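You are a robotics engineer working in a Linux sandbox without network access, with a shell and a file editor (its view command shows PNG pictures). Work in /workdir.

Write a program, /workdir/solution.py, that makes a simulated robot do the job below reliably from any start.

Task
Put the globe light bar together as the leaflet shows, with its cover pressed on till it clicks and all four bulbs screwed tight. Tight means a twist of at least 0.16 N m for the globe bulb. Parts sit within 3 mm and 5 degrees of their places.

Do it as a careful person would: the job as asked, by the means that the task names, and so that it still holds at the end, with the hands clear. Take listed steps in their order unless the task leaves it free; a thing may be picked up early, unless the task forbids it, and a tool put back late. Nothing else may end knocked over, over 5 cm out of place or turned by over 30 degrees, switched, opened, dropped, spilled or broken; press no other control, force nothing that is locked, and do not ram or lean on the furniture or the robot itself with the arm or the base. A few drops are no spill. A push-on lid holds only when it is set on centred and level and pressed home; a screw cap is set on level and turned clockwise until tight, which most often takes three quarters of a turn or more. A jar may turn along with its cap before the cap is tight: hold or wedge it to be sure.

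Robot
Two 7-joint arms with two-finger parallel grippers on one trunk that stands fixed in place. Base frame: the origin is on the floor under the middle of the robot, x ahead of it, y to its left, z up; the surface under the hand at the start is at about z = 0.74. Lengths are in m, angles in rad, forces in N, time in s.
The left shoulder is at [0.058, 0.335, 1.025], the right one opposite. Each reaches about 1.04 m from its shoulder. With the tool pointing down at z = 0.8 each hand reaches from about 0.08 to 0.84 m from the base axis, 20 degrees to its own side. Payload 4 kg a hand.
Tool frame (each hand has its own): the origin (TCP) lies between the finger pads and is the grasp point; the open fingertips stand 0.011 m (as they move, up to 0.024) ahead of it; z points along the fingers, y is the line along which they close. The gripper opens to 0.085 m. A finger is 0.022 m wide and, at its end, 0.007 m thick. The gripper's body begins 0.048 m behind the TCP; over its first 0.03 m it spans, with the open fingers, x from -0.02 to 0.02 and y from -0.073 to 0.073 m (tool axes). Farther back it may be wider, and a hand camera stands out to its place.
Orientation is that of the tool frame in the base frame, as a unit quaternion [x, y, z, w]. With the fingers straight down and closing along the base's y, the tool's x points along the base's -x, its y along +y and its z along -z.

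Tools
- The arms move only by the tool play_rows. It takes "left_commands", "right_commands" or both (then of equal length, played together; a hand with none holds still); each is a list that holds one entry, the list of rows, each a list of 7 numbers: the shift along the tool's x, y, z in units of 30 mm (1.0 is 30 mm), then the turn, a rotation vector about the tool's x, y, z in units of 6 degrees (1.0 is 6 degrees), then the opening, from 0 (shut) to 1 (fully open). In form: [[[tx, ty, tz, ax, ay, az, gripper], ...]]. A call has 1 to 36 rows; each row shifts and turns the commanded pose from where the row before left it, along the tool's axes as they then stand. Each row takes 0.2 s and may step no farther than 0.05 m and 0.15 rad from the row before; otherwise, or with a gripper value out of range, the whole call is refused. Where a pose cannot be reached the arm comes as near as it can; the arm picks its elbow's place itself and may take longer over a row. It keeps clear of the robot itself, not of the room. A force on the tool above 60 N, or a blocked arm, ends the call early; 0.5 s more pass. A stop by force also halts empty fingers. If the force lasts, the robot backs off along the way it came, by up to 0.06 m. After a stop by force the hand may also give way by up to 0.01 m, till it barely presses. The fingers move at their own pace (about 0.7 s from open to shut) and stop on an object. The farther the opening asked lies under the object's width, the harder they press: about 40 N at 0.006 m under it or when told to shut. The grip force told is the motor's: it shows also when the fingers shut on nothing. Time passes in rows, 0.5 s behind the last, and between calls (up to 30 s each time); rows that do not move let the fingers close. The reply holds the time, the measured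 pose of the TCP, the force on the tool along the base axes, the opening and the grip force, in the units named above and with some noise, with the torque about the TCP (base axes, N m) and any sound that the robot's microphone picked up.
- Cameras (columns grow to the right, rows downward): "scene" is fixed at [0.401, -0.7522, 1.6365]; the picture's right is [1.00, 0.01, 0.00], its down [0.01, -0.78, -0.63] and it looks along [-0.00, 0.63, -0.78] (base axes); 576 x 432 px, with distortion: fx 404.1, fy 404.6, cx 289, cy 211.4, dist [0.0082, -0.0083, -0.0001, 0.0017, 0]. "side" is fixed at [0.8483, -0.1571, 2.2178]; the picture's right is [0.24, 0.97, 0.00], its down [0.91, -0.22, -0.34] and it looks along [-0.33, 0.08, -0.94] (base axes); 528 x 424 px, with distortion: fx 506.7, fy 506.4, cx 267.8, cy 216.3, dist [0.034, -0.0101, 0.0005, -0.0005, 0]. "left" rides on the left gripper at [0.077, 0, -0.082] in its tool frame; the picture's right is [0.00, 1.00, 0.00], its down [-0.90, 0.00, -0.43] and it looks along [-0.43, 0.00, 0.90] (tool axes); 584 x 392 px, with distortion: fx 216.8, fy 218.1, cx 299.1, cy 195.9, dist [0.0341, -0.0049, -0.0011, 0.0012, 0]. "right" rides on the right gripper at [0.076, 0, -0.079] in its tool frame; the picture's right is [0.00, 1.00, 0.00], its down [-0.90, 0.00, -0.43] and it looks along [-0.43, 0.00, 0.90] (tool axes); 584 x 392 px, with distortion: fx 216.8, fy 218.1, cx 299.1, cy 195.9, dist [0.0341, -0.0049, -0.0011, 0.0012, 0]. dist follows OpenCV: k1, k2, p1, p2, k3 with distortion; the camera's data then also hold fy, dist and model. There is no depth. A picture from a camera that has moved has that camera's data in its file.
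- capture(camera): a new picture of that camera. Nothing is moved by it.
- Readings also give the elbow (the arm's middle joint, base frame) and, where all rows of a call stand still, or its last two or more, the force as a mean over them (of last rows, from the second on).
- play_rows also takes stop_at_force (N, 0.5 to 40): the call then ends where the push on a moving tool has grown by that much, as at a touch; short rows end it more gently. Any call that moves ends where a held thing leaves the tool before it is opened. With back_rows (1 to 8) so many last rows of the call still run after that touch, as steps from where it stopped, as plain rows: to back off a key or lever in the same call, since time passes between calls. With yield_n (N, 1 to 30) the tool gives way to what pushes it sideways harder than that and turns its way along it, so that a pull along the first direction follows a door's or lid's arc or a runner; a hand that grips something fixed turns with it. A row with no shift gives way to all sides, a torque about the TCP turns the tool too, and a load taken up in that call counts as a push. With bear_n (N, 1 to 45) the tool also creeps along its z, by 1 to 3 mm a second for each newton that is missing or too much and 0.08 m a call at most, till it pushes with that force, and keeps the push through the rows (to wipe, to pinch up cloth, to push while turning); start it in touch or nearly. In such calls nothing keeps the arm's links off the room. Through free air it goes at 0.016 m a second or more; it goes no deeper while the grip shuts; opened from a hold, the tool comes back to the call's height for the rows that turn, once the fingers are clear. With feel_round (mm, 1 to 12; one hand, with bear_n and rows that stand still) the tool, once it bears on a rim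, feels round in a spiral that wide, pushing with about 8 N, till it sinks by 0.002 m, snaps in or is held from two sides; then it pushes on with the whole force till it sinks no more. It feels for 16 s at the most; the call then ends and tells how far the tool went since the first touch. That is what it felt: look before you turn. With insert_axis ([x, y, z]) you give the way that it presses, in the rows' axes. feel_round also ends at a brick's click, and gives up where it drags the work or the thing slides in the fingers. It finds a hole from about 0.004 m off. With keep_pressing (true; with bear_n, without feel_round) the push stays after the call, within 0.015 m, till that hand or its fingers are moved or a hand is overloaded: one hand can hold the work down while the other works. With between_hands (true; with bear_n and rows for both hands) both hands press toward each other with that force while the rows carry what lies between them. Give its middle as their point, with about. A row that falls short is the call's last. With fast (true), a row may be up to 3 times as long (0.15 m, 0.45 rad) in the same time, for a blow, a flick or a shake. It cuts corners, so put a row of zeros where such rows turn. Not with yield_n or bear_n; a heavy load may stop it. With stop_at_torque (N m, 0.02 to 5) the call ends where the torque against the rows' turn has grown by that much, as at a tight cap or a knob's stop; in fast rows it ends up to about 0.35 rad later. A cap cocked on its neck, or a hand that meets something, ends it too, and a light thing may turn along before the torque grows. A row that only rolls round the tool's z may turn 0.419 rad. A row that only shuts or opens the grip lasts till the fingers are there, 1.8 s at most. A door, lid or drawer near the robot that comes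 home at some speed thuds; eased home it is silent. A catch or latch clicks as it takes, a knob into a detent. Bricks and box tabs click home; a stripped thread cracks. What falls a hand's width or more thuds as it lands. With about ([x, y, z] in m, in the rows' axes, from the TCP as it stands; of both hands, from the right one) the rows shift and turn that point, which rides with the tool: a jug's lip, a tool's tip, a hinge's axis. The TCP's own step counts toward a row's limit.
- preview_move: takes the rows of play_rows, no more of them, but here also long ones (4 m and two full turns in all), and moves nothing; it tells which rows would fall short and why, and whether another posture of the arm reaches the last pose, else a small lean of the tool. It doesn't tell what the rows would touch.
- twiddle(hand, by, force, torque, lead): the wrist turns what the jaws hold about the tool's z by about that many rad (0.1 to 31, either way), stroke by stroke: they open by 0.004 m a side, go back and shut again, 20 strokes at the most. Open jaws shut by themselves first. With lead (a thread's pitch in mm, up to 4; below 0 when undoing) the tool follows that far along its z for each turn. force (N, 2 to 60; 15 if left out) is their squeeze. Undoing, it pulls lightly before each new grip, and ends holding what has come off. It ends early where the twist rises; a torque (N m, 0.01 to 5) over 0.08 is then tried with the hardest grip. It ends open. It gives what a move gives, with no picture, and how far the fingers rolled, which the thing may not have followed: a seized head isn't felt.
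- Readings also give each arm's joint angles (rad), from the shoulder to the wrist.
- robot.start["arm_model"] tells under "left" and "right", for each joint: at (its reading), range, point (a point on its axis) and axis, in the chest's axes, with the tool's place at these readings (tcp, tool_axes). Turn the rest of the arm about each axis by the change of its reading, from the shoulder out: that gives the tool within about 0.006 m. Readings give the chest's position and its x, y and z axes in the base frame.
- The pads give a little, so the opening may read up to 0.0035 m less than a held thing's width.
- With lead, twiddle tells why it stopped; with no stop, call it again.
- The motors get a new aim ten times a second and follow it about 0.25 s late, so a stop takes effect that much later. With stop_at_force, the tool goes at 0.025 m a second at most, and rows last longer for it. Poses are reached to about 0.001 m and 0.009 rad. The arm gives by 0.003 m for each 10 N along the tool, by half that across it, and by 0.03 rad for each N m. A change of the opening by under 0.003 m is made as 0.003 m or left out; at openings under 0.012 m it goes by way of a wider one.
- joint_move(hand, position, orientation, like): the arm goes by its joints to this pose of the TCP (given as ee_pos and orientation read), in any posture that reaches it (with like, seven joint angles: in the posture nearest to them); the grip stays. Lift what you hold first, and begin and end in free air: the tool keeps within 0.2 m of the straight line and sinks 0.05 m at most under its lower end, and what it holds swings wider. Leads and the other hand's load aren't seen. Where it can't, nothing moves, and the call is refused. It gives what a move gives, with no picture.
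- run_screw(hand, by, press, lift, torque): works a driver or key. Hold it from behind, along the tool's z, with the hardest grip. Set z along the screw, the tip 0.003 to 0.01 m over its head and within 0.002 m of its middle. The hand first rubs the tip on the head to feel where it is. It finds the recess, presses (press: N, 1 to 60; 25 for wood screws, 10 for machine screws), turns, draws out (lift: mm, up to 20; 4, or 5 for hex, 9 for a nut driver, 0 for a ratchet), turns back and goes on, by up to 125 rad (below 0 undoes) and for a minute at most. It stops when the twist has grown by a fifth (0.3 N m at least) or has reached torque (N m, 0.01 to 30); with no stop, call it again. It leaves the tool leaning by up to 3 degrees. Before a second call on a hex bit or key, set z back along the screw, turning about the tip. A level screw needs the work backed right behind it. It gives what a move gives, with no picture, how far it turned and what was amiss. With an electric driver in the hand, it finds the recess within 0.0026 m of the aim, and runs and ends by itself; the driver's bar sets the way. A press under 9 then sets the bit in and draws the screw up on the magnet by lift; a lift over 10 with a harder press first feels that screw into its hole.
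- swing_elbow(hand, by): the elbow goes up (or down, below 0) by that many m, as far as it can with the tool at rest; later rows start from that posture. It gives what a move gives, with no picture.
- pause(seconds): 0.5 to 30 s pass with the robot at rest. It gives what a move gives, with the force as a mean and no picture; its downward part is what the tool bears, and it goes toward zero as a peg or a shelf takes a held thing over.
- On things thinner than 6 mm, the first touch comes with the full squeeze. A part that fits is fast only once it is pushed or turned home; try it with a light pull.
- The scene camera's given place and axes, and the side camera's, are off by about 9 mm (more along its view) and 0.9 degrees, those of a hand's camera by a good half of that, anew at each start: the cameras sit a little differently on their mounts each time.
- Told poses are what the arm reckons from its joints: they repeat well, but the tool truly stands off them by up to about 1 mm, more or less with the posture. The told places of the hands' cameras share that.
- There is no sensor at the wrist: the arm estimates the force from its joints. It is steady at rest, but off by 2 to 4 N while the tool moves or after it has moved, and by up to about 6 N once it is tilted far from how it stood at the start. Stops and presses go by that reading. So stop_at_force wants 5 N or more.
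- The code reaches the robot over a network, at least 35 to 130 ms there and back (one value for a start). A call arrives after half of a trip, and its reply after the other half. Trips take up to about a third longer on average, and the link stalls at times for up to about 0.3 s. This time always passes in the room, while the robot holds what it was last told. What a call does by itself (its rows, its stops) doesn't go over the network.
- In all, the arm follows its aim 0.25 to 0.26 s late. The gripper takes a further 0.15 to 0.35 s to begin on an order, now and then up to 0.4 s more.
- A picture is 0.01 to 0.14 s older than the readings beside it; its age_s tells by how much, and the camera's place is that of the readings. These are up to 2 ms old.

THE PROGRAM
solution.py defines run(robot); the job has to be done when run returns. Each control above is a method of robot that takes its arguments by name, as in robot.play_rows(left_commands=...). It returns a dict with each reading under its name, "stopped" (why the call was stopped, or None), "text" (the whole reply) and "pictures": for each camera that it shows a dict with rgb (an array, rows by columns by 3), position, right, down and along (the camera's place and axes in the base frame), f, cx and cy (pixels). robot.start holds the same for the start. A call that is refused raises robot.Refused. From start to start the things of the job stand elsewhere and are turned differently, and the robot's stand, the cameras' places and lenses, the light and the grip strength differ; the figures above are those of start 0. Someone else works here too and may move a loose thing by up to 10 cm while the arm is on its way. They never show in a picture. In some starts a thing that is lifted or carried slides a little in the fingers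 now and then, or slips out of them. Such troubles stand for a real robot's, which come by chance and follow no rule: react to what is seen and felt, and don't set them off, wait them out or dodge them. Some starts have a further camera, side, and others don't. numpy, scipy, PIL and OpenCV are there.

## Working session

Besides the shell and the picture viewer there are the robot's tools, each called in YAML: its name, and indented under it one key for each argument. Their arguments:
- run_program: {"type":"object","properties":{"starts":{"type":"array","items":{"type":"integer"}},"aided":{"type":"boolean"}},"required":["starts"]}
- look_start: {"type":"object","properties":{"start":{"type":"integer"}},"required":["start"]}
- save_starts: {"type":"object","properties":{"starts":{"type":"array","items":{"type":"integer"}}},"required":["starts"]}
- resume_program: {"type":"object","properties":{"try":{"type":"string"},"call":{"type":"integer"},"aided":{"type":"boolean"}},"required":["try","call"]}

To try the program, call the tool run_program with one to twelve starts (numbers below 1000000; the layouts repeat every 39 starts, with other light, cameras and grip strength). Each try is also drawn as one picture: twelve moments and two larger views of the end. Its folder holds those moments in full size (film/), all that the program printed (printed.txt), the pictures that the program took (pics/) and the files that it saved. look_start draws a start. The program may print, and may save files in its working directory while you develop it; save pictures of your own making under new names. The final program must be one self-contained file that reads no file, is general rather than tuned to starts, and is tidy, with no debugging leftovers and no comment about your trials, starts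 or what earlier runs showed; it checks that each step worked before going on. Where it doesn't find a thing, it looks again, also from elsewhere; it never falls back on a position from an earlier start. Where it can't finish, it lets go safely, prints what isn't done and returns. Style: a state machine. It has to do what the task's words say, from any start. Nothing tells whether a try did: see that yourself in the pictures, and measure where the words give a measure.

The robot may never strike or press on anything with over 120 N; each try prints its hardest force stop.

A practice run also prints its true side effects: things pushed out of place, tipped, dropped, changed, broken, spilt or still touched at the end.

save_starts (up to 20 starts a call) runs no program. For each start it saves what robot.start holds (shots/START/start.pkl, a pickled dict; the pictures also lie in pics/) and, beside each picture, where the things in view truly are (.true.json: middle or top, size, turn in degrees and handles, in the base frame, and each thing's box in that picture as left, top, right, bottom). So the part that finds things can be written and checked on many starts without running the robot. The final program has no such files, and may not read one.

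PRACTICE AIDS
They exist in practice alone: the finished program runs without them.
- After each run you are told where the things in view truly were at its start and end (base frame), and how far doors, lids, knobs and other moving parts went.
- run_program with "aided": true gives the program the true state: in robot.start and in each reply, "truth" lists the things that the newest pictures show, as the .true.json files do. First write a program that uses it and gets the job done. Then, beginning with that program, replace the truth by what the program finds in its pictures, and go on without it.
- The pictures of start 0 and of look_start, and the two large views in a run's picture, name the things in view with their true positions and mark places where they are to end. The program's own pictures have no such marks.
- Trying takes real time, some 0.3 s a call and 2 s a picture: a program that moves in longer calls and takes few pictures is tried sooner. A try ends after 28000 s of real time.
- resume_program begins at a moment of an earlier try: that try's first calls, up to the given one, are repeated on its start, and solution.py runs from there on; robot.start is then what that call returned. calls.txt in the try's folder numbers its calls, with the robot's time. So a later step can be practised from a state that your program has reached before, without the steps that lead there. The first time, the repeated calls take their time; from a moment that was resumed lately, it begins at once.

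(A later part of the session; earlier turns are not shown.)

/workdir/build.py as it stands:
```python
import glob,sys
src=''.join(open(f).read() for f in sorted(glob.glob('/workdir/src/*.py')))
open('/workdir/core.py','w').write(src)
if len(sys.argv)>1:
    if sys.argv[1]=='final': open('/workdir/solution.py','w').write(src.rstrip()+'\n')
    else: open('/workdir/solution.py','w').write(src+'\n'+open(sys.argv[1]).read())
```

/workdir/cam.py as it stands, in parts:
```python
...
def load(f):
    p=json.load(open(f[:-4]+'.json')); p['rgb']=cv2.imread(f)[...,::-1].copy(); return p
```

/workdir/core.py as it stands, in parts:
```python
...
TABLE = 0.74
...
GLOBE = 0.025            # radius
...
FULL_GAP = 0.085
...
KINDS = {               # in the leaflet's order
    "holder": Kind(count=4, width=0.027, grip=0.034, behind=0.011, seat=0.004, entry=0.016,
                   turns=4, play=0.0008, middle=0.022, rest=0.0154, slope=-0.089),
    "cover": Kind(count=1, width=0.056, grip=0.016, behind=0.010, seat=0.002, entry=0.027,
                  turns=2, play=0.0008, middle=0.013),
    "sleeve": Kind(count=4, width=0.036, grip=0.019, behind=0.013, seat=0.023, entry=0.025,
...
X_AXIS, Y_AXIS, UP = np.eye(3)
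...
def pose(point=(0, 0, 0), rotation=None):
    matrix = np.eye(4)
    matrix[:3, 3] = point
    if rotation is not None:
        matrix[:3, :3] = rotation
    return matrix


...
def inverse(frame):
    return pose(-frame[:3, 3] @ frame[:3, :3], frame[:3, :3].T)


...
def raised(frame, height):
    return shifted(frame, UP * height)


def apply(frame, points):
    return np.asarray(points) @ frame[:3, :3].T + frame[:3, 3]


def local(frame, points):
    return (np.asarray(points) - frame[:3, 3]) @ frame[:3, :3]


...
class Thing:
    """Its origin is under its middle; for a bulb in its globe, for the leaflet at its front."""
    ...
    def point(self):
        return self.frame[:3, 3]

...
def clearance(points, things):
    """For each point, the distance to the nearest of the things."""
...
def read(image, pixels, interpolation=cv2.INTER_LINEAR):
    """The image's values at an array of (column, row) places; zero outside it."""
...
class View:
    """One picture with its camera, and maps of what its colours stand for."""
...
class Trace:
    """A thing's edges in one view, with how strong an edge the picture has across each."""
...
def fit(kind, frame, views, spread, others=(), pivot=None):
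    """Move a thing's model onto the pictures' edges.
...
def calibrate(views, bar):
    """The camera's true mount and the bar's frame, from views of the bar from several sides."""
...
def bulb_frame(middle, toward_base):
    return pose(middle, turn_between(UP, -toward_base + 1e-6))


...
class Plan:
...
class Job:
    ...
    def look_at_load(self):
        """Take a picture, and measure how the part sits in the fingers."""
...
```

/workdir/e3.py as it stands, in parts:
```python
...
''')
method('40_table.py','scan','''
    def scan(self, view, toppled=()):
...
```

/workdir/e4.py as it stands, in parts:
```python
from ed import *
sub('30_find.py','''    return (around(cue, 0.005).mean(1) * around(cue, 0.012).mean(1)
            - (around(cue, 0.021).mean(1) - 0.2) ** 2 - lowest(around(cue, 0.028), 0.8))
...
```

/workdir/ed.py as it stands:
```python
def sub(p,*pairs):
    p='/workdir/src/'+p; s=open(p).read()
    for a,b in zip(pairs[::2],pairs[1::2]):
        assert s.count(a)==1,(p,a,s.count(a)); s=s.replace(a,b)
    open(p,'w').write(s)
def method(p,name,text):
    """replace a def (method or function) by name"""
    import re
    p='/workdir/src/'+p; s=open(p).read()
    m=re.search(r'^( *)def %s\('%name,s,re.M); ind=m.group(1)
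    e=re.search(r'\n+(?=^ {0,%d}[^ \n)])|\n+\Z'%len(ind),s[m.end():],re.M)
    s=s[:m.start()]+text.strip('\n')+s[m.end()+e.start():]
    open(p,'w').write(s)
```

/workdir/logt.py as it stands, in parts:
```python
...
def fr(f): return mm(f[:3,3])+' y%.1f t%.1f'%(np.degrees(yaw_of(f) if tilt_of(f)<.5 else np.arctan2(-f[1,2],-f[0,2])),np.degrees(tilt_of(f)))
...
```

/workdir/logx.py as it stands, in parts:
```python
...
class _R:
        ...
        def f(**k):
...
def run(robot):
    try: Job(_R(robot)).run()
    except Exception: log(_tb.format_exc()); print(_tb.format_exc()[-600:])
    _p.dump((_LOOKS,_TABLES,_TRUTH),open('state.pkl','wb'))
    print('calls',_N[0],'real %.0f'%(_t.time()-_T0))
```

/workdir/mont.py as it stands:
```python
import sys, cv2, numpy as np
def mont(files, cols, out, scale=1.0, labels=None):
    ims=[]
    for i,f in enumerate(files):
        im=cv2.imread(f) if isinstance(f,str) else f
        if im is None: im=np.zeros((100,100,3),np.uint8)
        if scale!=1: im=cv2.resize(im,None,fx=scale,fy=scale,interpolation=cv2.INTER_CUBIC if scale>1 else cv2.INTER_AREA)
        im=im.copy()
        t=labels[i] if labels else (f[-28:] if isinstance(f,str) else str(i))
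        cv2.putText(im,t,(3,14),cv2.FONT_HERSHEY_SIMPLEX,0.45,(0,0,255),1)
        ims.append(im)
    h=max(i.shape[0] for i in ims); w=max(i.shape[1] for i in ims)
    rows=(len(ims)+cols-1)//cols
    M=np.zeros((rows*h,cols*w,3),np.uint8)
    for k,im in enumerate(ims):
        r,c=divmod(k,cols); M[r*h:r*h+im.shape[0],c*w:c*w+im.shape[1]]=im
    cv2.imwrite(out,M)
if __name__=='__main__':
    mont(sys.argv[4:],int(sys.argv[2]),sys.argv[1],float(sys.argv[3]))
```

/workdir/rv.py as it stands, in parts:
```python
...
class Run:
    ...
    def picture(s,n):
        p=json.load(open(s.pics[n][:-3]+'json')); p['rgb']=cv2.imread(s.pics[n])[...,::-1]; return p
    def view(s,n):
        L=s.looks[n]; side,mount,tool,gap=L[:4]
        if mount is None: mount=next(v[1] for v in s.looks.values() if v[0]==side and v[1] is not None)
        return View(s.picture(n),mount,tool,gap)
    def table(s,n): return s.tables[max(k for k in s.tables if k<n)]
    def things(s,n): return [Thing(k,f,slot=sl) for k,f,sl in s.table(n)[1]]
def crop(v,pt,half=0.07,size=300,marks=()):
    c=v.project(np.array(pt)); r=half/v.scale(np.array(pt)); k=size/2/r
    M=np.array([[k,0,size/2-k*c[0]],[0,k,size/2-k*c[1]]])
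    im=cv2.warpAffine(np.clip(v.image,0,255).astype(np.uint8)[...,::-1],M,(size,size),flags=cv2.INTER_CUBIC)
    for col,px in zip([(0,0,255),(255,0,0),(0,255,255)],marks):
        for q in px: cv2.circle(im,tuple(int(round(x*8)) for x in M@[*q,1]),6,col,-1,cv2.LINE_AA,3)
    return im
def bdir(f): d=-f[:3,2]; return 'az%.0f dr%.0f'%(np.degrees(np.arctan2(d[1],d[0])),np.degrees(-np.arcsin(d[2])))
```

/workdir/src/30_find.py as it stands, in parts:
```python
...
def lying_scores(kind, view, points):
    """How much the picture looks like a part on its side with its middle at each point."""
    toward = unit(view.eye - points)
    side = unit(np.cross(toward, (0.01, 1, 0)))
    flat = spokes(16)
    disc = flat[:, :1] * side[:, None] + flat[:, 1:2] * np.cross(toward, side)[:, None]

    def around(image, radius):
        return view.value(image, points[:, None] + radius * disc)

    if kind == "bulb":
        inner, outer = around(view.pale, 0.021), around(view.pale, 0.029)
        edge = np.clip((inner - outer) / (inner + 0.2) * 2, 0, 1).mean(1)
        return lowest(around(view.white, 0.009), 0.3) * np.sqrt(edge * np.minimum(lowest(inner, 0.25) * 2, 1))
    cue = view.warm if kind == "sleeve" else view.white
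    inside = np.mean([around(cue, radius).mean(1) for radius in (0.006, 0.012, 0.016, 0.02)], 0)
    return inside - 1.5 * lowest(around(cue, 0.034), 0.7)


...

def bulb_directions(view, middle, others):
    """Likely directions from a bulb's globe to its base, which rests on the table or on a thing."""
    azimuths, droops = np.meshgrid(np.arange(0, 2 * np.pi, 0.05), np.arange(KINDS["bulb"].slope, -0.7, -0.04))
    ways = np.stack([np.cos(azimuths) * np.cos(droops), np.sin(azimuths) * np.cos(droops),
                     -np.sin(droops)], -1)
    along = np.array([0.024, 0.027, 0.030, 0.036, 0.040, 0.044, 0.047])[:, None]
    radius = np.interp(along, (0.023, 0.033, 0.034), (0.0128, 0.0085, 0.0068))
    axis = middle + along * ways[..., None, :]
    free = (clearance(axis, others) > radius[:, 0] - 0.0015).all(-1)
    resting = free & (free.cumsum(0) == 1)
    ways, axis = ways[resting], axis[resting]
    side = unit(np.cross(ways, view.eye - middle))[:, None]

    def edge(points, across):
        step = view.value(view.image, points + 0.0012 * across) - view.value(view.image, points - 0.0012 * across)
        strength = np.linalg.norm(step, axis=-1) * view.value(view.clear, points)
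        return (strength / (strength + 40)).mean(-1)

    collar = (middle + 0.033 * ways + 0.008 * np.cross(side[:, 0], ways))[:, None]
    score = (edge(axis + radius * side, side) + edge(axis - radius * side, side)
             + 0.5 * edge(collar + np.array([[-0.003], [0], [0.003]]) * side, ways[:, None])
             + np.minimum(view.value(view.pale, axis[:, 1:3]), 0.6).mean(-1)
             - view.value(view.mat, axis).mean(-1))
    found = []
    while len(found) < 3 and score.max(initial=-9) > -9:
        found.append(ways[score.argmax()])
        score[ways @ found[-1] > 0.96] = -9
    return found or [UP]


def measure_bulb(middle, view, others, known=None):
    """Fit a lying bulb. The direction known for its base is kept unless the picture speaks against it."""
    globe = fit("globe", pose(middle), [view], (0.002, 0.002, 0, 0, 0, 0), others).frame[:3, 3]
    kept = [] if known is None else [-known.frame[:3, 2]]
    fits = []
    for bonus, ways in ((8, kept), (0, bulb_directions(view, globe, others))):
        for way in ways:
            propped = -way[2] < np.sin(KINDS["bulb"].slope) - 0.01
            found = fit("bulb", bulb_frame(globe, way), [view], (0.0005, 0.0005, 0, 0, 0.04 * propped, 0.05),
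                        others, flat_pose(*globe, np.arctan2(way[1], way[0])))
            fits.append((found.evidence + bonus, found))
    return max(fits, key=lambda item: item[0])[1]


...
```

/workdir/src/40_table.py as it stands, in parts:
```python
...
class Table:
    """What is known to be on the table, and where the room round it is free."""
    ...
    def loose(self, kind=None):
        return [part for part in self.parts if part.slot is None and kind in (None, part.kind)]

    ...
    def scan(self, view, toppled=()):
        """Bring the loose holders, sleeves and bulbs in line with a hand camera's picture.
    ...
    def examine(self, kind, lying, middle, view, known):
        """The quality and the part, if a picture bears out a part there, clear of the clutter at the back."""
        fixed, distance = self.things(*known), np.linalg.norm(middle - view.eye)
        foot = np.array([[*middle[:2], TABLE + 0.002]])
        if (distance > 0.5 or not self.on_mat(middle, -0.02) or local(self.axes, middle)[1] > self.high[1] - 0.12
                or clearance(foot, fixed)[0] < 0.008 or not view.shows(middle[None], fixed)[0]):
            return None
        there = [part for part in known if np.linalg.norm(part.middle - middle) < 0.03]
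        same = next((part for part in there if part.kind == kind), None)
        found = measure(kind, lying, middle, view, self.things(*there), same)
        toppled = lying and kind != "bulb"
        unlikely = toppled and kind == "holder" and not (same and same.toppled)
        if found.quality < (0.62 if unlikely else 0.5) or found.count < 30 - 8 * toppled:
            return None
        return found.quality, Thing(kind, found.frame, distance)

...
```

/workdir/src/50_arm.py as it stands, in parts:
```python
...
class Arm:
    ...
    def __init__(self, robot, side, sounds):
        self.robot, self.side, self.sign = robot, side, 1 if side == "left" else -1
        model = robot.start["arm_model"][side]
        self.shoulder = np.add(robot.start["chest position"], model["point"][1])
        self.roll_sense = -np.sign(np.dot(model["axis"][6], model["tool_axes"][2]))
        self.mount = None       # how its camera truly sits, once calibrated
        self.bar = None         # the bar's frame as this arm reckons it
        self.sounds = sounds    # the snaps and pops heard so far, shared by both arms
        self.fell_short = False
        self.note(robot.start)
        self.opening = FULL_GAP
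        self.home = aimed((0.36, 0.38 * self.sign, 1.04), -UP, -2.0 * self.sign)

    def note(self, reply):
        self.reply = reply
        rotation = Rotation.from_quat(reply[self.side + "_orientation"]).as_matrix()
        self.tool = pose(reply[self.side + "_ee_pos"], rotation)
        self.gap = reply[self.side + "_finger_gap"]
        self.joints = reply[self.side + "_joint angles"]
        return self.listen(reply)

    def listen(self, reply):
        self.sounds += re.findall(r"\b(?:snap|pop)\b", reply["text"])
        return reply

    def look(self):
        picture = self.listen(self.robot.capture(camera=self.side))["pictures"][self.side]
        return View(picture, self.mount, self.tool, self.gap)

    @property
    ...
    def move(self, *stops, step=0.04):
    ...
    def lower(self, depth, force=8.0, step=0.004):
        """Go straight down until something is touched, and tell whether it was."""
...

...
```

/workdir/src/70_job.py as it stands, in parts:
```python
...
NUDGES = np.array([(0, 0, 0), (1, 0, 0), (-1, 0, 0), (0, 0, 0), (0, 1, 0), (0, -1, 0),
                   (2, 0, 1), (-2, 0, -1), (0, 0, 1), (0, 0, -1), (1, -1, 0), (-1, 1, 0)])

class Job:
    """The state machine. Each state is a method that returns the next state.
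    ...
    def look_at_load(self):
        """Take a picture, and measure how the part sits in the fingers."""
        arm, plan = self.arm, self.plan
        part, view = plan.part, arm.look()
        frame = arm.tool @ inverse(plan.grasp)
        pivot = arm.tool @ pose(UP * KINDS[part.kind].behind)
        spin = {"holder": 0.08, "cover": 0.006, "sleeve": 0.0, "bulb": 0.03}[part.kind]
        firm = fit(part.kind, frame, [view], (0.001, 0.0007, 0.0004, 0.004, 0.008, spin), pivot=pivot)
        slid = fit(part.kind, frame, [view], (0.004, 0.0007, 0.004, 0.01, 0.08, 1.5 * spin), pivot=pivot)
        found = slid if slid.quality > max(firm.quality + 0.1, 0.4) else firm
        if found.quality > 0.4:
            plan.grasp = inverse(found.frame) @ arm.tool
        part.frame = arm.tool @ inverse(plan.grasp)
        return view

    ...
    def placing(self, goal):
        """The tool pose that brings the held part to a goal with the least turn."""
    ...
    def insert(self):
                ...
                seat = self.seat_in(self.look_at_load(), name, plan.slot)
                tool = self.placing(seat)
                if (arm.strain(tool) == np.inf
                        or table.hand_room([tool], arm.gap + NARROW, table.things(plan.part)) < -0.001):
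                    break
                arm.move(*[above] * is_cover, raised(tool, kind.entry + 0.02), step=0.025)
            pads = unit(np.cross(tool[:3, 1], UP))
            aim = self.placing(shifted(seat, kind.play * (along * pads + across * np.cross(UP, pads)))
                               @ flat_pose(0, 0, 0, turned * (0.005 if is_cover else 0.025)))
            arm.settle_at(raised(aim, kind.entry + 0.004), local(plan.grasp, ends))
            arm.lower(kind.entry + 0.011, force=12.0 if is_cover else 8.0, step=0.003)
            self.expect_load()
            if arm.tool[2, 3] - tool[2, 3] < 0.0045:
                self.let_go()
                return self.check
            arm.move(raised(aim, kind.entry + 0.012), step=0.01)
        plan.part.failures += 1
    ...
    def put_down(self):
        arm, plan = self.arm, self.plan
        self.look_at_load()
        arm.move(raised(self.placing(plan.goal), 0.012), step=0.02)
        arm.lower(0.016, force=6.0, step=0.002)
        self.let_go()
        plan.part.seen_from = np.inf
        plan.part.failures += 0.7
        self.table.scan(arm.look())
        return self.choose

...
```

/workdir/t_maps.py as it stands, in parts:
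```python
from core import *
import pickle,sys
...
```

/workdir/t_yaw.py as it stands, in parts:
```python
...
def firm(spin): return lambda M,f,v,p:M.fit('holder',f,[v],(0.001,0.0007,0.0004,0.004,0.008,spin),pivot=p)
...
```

```bash
cd /workdir && cat > t_v.py <<'E'
from rv import *
for run in ('022_start36','022_start30','022_start35','022_start37','020_start22','020_start28'):
    r=Run(run)
    for side in ('left','right'):
        A=[];b=[];R=[];P=[]
        for n,L in r.looks.items():
            if L[0]!=side: continue
            p=json.load(open(r.pics[n][:-3]+'json')); T=L[2]
            A.append(np.hstack([T[:3,:3],np.eye(3)])); b.append(np.array(p['position'])-T[:3,3]); P.append(T[:3,3])
            R.append(Rotation.from_matrix(T[:3,:3].T@np.column_stack([p['right'],p['down'],p['along']])))
        x=np.linalg.lstsq(np.vstack(A),np.concatenate(b),rcond=None)[0]; res=(np.concatenate(b)-np.vstack(A)@x).reshape(-1,3)*1e3
        m=Rotation.concatenate(R); e=(m.mean().inv()*m).as_rotvec()*1e3
        print(run,side,len(A),'tool',(x[:3]*1e3).round(1),'base',(x[3:]*1e3).round(1),'res',res.std(0).round(2),'rot mrad',e.std(0).round(2))
    if run=='022_start36':
        for T,bb,a in list(zip(P,b,A))[::4]: print((T*1e3).round(),((bb-a[:,:3]@x[:3])*1e3).round(1))
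E
python3 t_v.py
```

```text
022_start36 left 59 tool [ 76.9  -0.1 -81.6] base [ 0.2 -0.1  0.6] res [0.21 0.17 0.14] rot mrad [1.01 0.99 0.91]
022_start36 right 23 tool [ 76.9   0.  -81.9] base [ 1.3  1.4 -0.5] res [0.18 0.18 0.15] rot mrad [0.71 1.   0.86]
[585. -30. 959.] [ 1.5  1.4 -0.5]
[ 586. -100.  910.] [ 1.5  1.4 -0.5]
[ 546. -334.  824.] [ 1.4  1.1 -0.5]
[ 781. -263.  864.] [ 1.2  1.7 -0.2]
[588.   4. 870.] [ 1.2  1.4 -0.4]
[ 470. -228.  832.] [ 1.3  1.7 -0.7]
022_start30 left 22 tool [ 76.9  -0.  -81.2] base [-0.2  0.1  0.8] res [0.16 0.19 0.17] rot mrad [1.45 0.84 0.96]
022_start30 right 54 tool [ 76.9   0.  -81.6] base [-1.4 -1.2 -0.3] res [0.2  0.19 0.18] rot mrad [1.19 1.14 0.82]
022_start35 left 55 tool [ 76.9   0.  -81.3] base [ 0.1 -0.1  0.7] res [0.18 0.2  0.21] rot mrad [0.84 0.92 0.87]
022_start35 right 40 tool [ 76.9   0.1 -81.2] base [1.5 0.8 0.1] res [0.22 0.19 0.23] rot mrad [0.96 1.15 0.89]
022_start37 left 45 tool [ 76.9   0.  -81.6] base [-0.1 -0.2  0.3] res [0.18 0.17 0.2 ] rot mrad [1.21 1.16 0.84]
022_start37 right 31 tool [ 76.9  -0.  -80.5] base [ 1.2 -0.4  0.9] res [0.16 0.2  0.23] rot mrad [1.1  0.95 0.98]
020_start22 left 41 tool [ 76.9   0.  -81.6] base [-0.1  0.   0.4] res [0.18 0.18 0.18] rot mrad [0.89 0.74 0.65]
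020_start22 right 32 tool [ 76.8  -0.  -80.8] base [-0.7 -1.5  0.5] res [0.19 0.18 0.2 ] rot mrad [0.73 0.71 0.87]
020_start28 left 50 tool [ 76.9   0.  -81.2] base [-0.  -0.2  0.7] res [0.16 0.17 0.21] rot mrad [1.42 1.2  1.17]
020_start28 right 22 tool [ 76.9  -0.  -81.4] base [ 1.4 -0.5  0. ] res [0.18 0.18 0.2 ] rot mrad [1.2  1.21 1.02]
```

```bash
cd /workdir && cat > t_v.py <<'E'
from rv import *
for run in ('022_start36','022_start30','022_start35','020_start22','019_start19'):
    r=Run(run); side='right'
    def pic(n,new):
        p=r.picture(n)
        if new: p['position']=apply(r.looks[n][2],(.0769,0,-.0815))
        return p
    for new in (0,1):
        vs=[View(pic(n,new),None,L[2],L[3]) for n,L in r.looks.items() if L[0]==side and L[1] is None]
        mount,bar=calibrate(vs,r.things(2)[0].frame if 0 else r.tables[min(r.tables)][1][0][1]); o=[]; o2=[]
        for n in sorted(r.looks):
            nm,th,pl=r.table(n)
            if nm in('carry','insert') and pl[0]=='holder' and r.looks[n][0]==side and len(o)<5:
                L=r.looks[n]; v=View(pic(n,new),mount,L[2],L[3]); fr=v.tool@inverse(pl[2]); piv=v.tool@pose(UP*.011)
                if nm=='carry':
                    x=fit('socket',fr,[v],(0.002,0.002,0.001,0,0,0),pivot=piv); o.append('%.1f'%(local(piv,apply(x.frame,UP*.034))[1]*1e3))
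                elif len(o2)<len(o):
                    x=fit('bar',bar,[v],(0.0012, 0.0012, 0.0005, 0, 0, 0.005),[Thing('holder',fr)]); o2.append(((x.frame-bar)[:2,3]*1e3).round(1).tolist())
        print(run,new,'mount',(mount[:3,3]*1e3).round(1),'bar',(bar[:2,3]*1e3).round(1),'y seen',*o,'bar moved',*o2)
E
python3 t_v.py
```

```text
022_start36 0 mount [-0.2  2.8 -7.6] bar [589.6  51.6] y seen 1.5 -1.2 bar moved [-0.2, -0.3] [-0.2, 0.2]
022_start36 1 mount [-0.1  2.5 -7.6] bar [588.2  50.3] y seen 0.1 0.1 bar moved [-0.1, 0.0] [0.0, -0.0]
022_start30 0 mount [ 3.4 -5.  -5.2] bar [586.8  -1.2] y seen -0.3 -0.5 1.1 0.5 bar moved [-0.4, -0.0] [-0.3, -0.1] [-0.5, -0.5] [0.3, 0.1]
022_start30 1 mount [ 3.4 -5.2 -5.2] bar [5.883e+02 1.000e-01] y seen 0.3 0.1 0.0 0.1 bar moved [-0.4, -0.0] [-0.4, -0.2] [-0.4, -0.7] [0.0, 0.1]
022_start35 0 mount [1.2 6.2 4.9] bar [589.1 101.1] y seen 2.0 1.0 bar moved [0.2, 0.2] [-0.7, 0.1]
022_start35 1 mount [1.1 5.8 5. ] bar [587.6 100.4] y seen 0.1 -0.1 bar moved [0.4, -0.2] [-0.1, 0.3]
020_start22 0 mount [0.6 1.5 4.1] bar [535.9 -52.6] y seen -2.1 -1.4 0.8 bar moved [-0.1, 0.0] [-0.5, -0.2] [-0.4, 0.2]
020_start22 1 mount [0.7 1.9 4.5] bar [536.5 -51.1] y seen -0.4 -0.5 -0.6 bar moved [0.2, -0.0] [-0.4, -0.2] [-0.0, -0.1]
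019_start19 0 mount [ 1.7 -5.3  1. ] bar [538.7  51.1] y seen -2.0 -2.1 bar moved [0.4, 0.2] [0.1, 0.3]
019_start19 1 mount [ 0.9 -5.6  1.2] bar [538.9  49.2] y seen -0.7 -0.8 bar moved [-0.2, -0.1] [-0.4, 0.1]
```

```bash
cd /workdir && cat > t_v.py <<'E'
from rv import *
from tab import things
for s in range(39):
    for t in things(s):
        z=t['centre'][2]; n=t['name']
        if ('bulb' in n and z>.768) or ('holder' in n and abs(z-.762)>.0015) or ('sleeve' in n and abs(z-.753)>.0015) or ('cover' in n and abs(z-.7505)>.002): print(s,n,t['centre'],t.get('tilt'))
r=Run('022_start31'); ims=[]
for n in (36,44,54,58):
    n=max(k for k in r.pics if k<=n); v=r.view(n); ims.append(crop(v,(.456,.131,.775),.08,380))
cv2.imwrite('v/a.png',np.hstack(ims))
E
python3 t_v.py; awk '/== choose #34/,/== carry #62/' runs/022_start31/log.txt | grep -E "==|loose|STOP" | cut -c1-200
```

```text
31 globe bulb [0.456, 0.131, 0.785] 124
```

View /workdir/v/a.png

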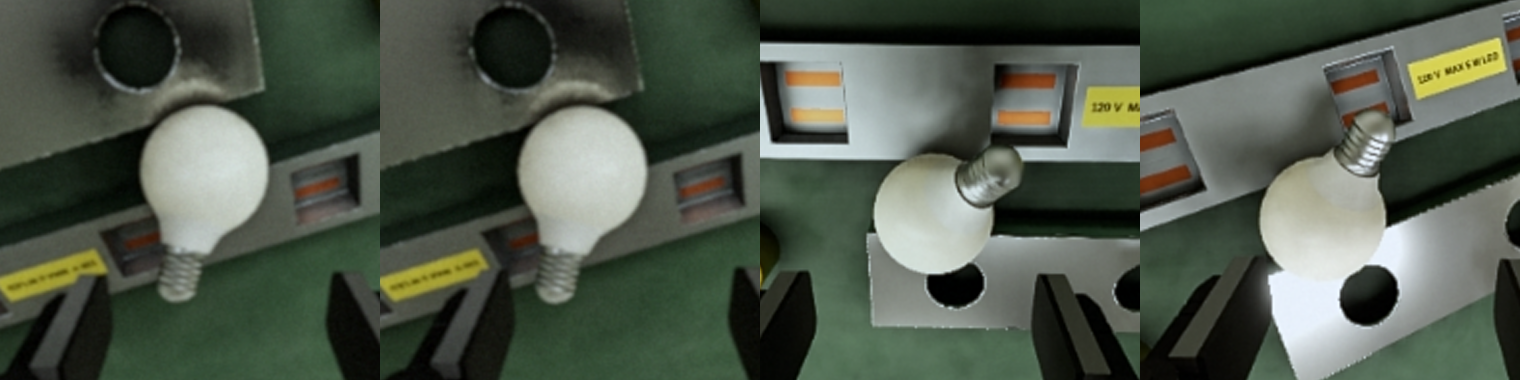

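```bash
cd /workdir && cp -r src src_022 && python3 - <<'E'
from ed import *
sub('50_arm.py',
'''        self.note(robot.start)
        self.opening = FULL_GAP
''','''        self.note(robot.start)
        self.camera = local(self.tool, robot.start["pictures"][side]["position"])
        self.opening = FULL_GAP
''',
'''        picture = self.listen(self.robot.capture(camera=self.side))["pictures"][self.side]
        return View(picture, self.mount, self.tool, self.gap)
''','''        """A picture, its camera placed from the TCP so that both share the arm's errors."""
        picture = self.listen(self.robot.capture(camera=self.side))["pictures"][self.side]
        picture = dict(picture, position=apply(self.tool, self.camera))
        return View(picture, self.mount, self.tool, self.gap)
''')
sub('30_find.py',
'''def measure_bulb(middle, view, others, known=None):
    """Fit a lying bulb. The direction known for its base is kept unless the picture speaks against it."""
    globe = fit("globe", pose(middle), [view], (0.002, 0.002, 0, 0, 0, 0), others).frame[:3, 3]
''','''def wedged(middle, view, things):
    """The lowest place on the line of sight at which a globe has room between these things."""
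    sight = view.eye - middle
    places = middle + np.arange(0, 0.018, 0.001)[:, None] * sight / sight[2]
    return places[np.argmax(clearance(places, things) > GLOBE - 0.004)]


def measure_bulb(middle, view, others, known=None):
    """Fit a lying bulb. A direction known for its base is kept unless the picture is against it."""
    rise = 0.004 * (middle[2] > TABLE + GLOBE + 0.0005)
    globe = fit("globe", pose(middle), [view], (0.002, 0.002, rise, 0, 0, 0), others).frame[:3, 3]
''')
sub('40_table.py',
'''        foot = np.array([[*middle[:2], TABLE + 0.002]])
''','''        if kind == "bulb":
            middle = wedged(middle, view, fixed)
        foot = np.array([[*middle[:2], TABLE + 0.002]])
''')
sub('70_job.py',
'''        slid = fit(part.kind, frame, [view], (0.004, 0.0007, 0.004, 0.01, 0.08, 1.5 * spin), pivot=pivot)
        found = slid if slid.quality > max(firm.quality + 0.1, 0.4) else firm
''','''        found = firm
        for drop in (0.0, 0.013):       # it may have slid
            slid = fit(part.kind, raised(frame, -drop), [view],
                       (0.004, 0.0007, 0.004, 0.01, 0.08, 1.5 * spin), pivot=pivot)
            if slid.quality > max(found.quality, 0.3) + 0.1 + 4 * drop:
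                found = slid
''',
'''        arm.move(raised(self.placing(plan.goal), 0.012), step=0.02)
        arm.lower(0.016, force=6.0, step=0.002)
''','''        arm.move(raised(self.placing(plan.goal), 0.024), step=0.02)
        arm.lower(0.028, force=6.0, step=0.002)
''',
'''                   (2, 0, 1), (-2, 0, -1), (0, 0, 1), (0, 0, -1), (1, -1, 0), (-1, 1, 0)])''',
'''                   (0, 0, 1), (0, 0, -1), (2, 0, 0), (-2, 0, 0), (1, -1, 1), (-1, 1, -1)])''',
'(0.005 if is_cover else 0.025)','(0.005 if is_cover else 0.045)')
E
python3 build.py; python3 - <<'E'
s=open('/workdir/rv.py').read()
s=s.replace("        return View(s.picture(n),mount,tool,gap)","        p=s.picture(n)\n        if int(s.d[5:8])>22:\n            f=json.load(open(s.d+'/cams.json')); p['position']=apply(tool,f[side])\n        return View(p,mount,tool,gap)")
open('/workdir/rv.py','w').write(s)
s=open('/workdir/logx.py').read()
s=s.replace("    try: Job(_R(robot)).run()\n","    import json; j=Job(_R(robot)); json.dump({a.side:a.camera.tolist() for a in j.arms},open('cams.json','w'))\n    try: j.run()\n")
open('/workdir/logx.py','w').write(s)
E
cat > t_v.py <<'E'
from rv import *
r=Run('022_start31')
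for n in sorted(k for k in r.pics if k<60):
    v=r.view(n); th=r.things(max(n,35)); T=Table(th[0].frame,th[1].frame); T.parts=[t for t in th[4:] if t.kind=='cover']
    T.low,T.high=np.array([-.7,-.22]),np.array([.7,.49]); T.map_mat=lambda v:0
    T.scan(v)
    print(n,[((p.point*1e3).round(1).tolist(),bdir(p.frame),'%.2f'%p.seen_from) for p in T.loose('bulb') if np.linalg.norm(p.point-(.45,.13,.78))<.04])
E
python3 t_v.py
```

```text
4 [([448.1, 143.5, 772.3], 'az94 dr21', '0.34')]
6 []
8 []
10 [([446.6, 139.4, 776.8], 'az-49 dr14', '0.22')]
12 []
14 []
17 []
20 [([446.9, 138.3, 776.0], 'az-32 dr12', '0.28')]
22 [([446.5, 138.0, 777.7], 'az-34 dr14', '0.18')]
24 []
26 []
28 [([445.2, 135.2, 773.8], 'az-62 dr9', '0.27')]
30 []
32 [([447.5, 136.1, 775.5], 'az-85 dr21', '0.39')]
36 [([447.4, 138.9, 778.6], 'az5 dr16', '0.18')]
39 [([448.0, 139.5, 776.7], 'az-31 dr12', '0.26')]
41 [([447.2, 136.8, 773.2], 'az-48 dr5', '0.26')]
44 [([447.5, 138.9, 778.5], 'az1 dr14', '0.18')]
47 [([448.0, 139.4, 776.8], 'az-31 dr14', '0.27')]
49 [([446.7, 135.9, 771.3], 'az-47 dr0', '0.27')]
53 [([446.3, 137.9, 777.7], 'az-136 dr12', '0.19')]
57 [([446.7, 137.8, 779.0], 'az-55 dr17', '0.19')]
59 [([446.7, 137.6, 779.0], 'az-64 dr17', '0.15')]
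```

```bash
cd /workdir && python3 - <<'E'
from ed import *
sub('30_find.py',
'''    resting = free & (free.cumsum(0) == 1)
''','''    resting = free if off_the_table(middle) else free & (free.cumsum(0) == 1)
''',
'''    """Likely directions from a bulb's globe to its base, which rests on the table or on a thing."""
''','''    """Likely directions from a globe to its base, which rests on something unless the globe is wedged."""
''',
'''def bulb_directions(''','''def off_the_table(globe):
    return globe[2] > TABLE + GLOBE + 0.0005


def bulb_directions(''',
'''    rise = 0.004 * (middle[2] > TABLE + GLOBE + 0.0005)
''','''    rise = 0.004 * off_the_table(middle)
''')
E
python3 build.py; python3 t_v.py; cat t_bulbs.py | head -30
```

```text
4 [([448.1, 143.5, 772.3], 'az-42 dr-36', '0.34')]
6 []
8 [([445.7, 139.3, 774.3], 'az-38 dr-36', '0.27')]
10 [([446.6, 139.4, 776.8], 'az-36 dr-36', '0.22')]
12 []
14 []
17 []
20 [([446.8, 138.2, 776.0], 'az-40 dr-39', '0.28')]
22 [([446.5, 138.0, 777.7], 'az-37 dr-31', '0.18')]
24 [([444.0, 142.7, 773.3], 'az-34 dr-32', '0.34')]
26 []
28 [([445.3, 135.1, 773.8], 'az-43 dr-27', '0.27')]
30 []
32 [([447.5, 136.1, 775.5], 'az-39 dr-34', '0.39')]
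36 [([447.3, 138.9, 778.6], 'az-39 dr-39', '0.18')]
39 [([448.0, 139.5, 776.7], 'az-36 dr-29', '0.26')]
41 [([447.2, 136.8, 773.2], 'az-37 dr-34', '0.26')]
44 [([447.5, 138.8, 778.5], 'az-38 dr-39', '0.18')]
47 [([448.0, 139.4, 776.8], 'az-38 dr-32', '0.27')]
49 [([446.7, 135.8, 771.3], 'az-37 dr-32', '0.27')]
53 [([446.3, 137.9, 777.7], 'az-37 dr-38', '0.19')]
57 [([446.6, 137.7, 779.0], 'az-39 dr-34', '0.19')]
59 [([446.7, 137.7, 779.0], 'az-38 dr-38', '0.15')]
from t_maps import *
from tab import things
B=pickle.load(open('bars.pkl','rb')); out={}
for s in range(39):
    V=list(views(s).values()); F,K,L=B[s]; out[s]=[]
    for t in things(s):
        if 'globe bulb' not in t['name']: continue
        c=np.array(t['centre']); droop=np.radians(90-t['tilt']); G=[]
        for v in V:
            if not v.shows(c[None],[Thing('leaflet',L)])[0]: continue
            sp=[p for sc,p in spot_parts('bulb',v,c,.04) if sc>.5]
            if sp: G.append((v,sp[0]))
        A=np.arange(72)*np.pi/36; W=np.column_stack([np.cos(A)*np.cos(droop),np.sin(A)*np.cos(droop),-np.sin(droop)+0*A]); S=np.zeros(72)
        for v,p in G:
            p=fit('bulb',bulb_frame(p,unit(p-v.eye)),[v],(.002,.002,0,0,0,0)).frame[:3,3]
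            for k,w in enumerate(W):
                tr=Trace('bulb',bulb_frame(p,w),v,(),3); m=tr.points[:,2]<-.022
                if m.any(): S[k]+=(tr.nearest(np.zeros(len(m)),1.2)[1][m]-.25).sum()/v.scale(p)*.002
        w=W[S.argmax()]; out[s].append(bulb_frame(np.array([*(c-.0135*w)[:2],.765]),w))
pickle.dump(out,open('bulbs.pkl','wb'))
```

```bash
cd /workdir && cat > t_v.py <<'E'
from rv import *
import sys
tot=0
for run in sys.argv[1:]:
    r=Run(run)
    for n in sorted(r.pics):
        try: nm,_,pl=r.table(n)
        except ValueError: continue
        if nm in('carry','insert','put_down'):
            v=r.view(n)
            if not -0.0045<v.gap-KINDS[pl[0]].width<.003: continue
            class J: pass
            j=J(); j.arm=J(); j.arm.tool=v.tool; j.arm.look=lambda:v; j.plan=Plan(None,Thing(pl[0],pl[1]),pl[2],None,0,0)
            Job.look_at_load(j); d=(j.plan.part.frame-v.tool@inverse(pl[2]))[:3,3]*1e3; tot+=1
            if np.linalg.norm(d)>4: print(run,n,nm,pl[0],d.round(1))
        elif nm in('reach','survey') and n%2:
            v=r.view(n); th=r.things(max(n,36)); T=Table(th[0].frame,th[1].frame); T.parts=[t for t in th[4:] if t.kind=='cover' or t.slot is not None]
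            T.low,T.high=np.array([-.7,-.22]),np.array([.7,.49]); T.map_mat=lambda v:0
            T.scan(v)
            for p in T.loose('bulb'):
                if p.point[2]>.7656: print(run,n,'raised',(p.point*1e3).round(1).tolist(),bdir(p.frame),'%.2f'%p.seen_from)
print(tot)
E
(python3 t_v.py 022_start35 022_start36 020_start26 019_start11 > v/o1 2>&1 &  python3 t_v.py 020_start22 020_start24 019_start12 019_start21 > v/o2 2>&1; wait); cat v/o1 v/o2
```

```text
022_start35 123 insert holder [ -0.3  -0.5 -18. ]
022_start35 139 insert holder [ -0.6  -0.3 -18.2]
022_start35 157 insert holder [ -0.9  -0.6 -18.3]
022_start35 175 insert holder [ -0.4   0.2 -17.5]
022_start35 194 put_down holder [ -0.7   0.3 -17.1]
022_start35 296 insert sleeve [ 0.5  0.4 -7.6]
019_start11 262 insert bulb [-0.4 -1.5  4.3]
108
98
```

```bash
cd /workdir && grep -A12 "#296 capture" runs/022_start35/log.txt | cut -c1-140;  grep -A3 "#262 capture" runs/019_start11/log.txt | cut -c1-140; cat > t_w.py <<'E'
from rv import *
r=Run('022_start35'); v=r.view(296); pl=r.table(296)[2]; fr=v.tool@inverse(pl[2]); piv=v.tool@pose(UP*.013); ims=[]
for d,sp in ((0,(0.001, 0.0007, 0.0004, 0.004, 0.008, 0)),(0,(0.004, 0.0007, 0.004, 0.01, 0.08,0)),(.013,(0.004, 0.0007, 0.004, 0.01, 0.08,0))):
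    x=fit('sleeve',raised(fr,-d),[v],sp,pivot=piv); print(x.quality,x.count,(x.frame-fr)[:3,3]*1e3)
    ims.append(crop(v,fr[:3,3]+UP*.013,.05,400,[Trace('sleeve',x.frame,v,(),3).pixels]))
cv2.imwrite('v/a.png',np.hstack(ims))
E
python3 t_w.py
```

```text
   #296 capture right
      fit look_at_load sleeve q0.31 n73 d 1.8 0.2 0.2 r [-0. -0.  0.]
      fit look_at_load sleeve q0.81 n83 d 0.5 0.4 7.6 r [ 0.1 -0.1  0. ]
      truth-est sleeve -1.1 -0.9 -0.6 tilt 1 est 1 yaw 143.0 est 15.0
      fit seat_in socket q0.81 n57 d -0.5 0.2 -0.0 r [-0. -0. -0.]
   #297 r play3 t459 1.5s 588.0 -40.7 846.6 f75 t0 F [-0.1, 0.6, -0.9] gap 35.4 J [-0.007, 1.101, 0.819]   
   #298 r play4 t460 1.6s 588.8 -40.4 831.3 f75 t0 F [-1.0, -0.1, -0.7] gap 35.4 J [-0.005, 1.07, 0.817]   
   #299 r play4 t462 1.1s 588.4 -41.1 831.7 f75 t0 F [0.4, -0.8, -0.8] gap 35.4 J [-0.003, 1.068, 0.817]   
   #300 r play13 t465 4.0s 589.0 -40.6 803.0 f75 t1 F [-0.4, 0.1, -0.4] gap 35.4 J [-0.002, 0.997, 0.815] {'stop_at_force': 8.0}  STOP:stopp
   #301 r play1 t466 1.1s 588.7 -40.7 802.9 f75 t1 F [0.3, -0.7, -1.9] gap 43.2 J [-0.002, 0.997, 0.815]   
   #302 r play5 t468 1.0s 588.5 -41.2 882.6 f75 t1 F [0.4, 0.0, -2.6] gap 43.2 J [0.003, 1.173, 0.812]   
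== check #302 real 541
   #303 capture right
   #262 capture left
      fit look_at_load bulb q0.36 n62 d -0.6 -0.2 -0.0 r [-0.  -0.   0.1]
      fit look_at_load bulb q0.63 n59 d -3.3 0.2 -3.1 r [ 0.  -1.5 -0. ]
      truth-est bulb 0.3 1.1 0.7 tilt 4 est 2 yaw 70.0 est 14.9
0.313251085016118 73 [ 0.66140628  1.67324735 -0.20123045]
0.8090812739327402 83 [ 0.48989279  0.35644476 -7.64574491]
0.8311208532710201 82 [ 0.3512637  -0.14911662 -8.29842304]
```

View /workdir/v/a.png

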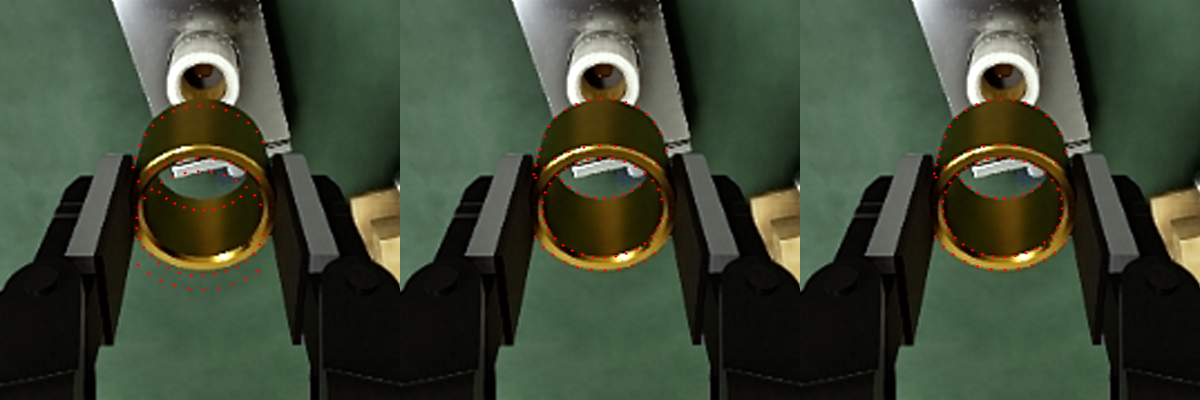

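```bash
cd /workdir && python3 - <<'E'
import pickle,numpy as np
from core import *
B=pickle.load(open('bulbs.pkl','rb'))
k=int(np.argmin([np.linalg.norm(f[:2,3]-(.45,.135)) for f in B[31]])); a,d=np.radians(-38),np.radians(35)
B[31][k]=bulb_frame(np.array([.4467,.1377,.7785]),np.array([np.cos(a)*np.cos(d),np.sin(a)*np.cos(d),np.sin(d)]))
pickle.dump(B,open('bulbs.pkl','wb'))
E
python3 t_plan.py 31 0 3 5 8; python3 build.py logx.py && python3 -c "import solution"
```

```text
31 13 1s lB*4 lH2 lH2 lH1 rH2 rC2 rS2 rS1 lS1 lS2 lB4 rB4 rB4 lB*1 lB3
0 13 1s rB*2 rH2 rH2 rH2 lH2 lC1 lS1 lS1 rS1 lS1 lB10 rB3 rB4 lB*1 lB4
3 13 4s rH1 rH1 rH2 rH3 rC1 rS1 rS1 rS4 rS4 rB6 rB5 rB*6 rB3 rB*2 rB4
5 13 1s lB*2 lB*2 lH2 lH2 lH3 lH8 lC2 lS1 lS2 lS2 lS4 rB7 lB4 lB4 rB*3 rB4
8 13 1s rB*2 rH2 rH3 lH2 lH2 lC2 lS1 lS1 lS2 rS1 rB3 lB4 lB4 rB*4 rB3
```

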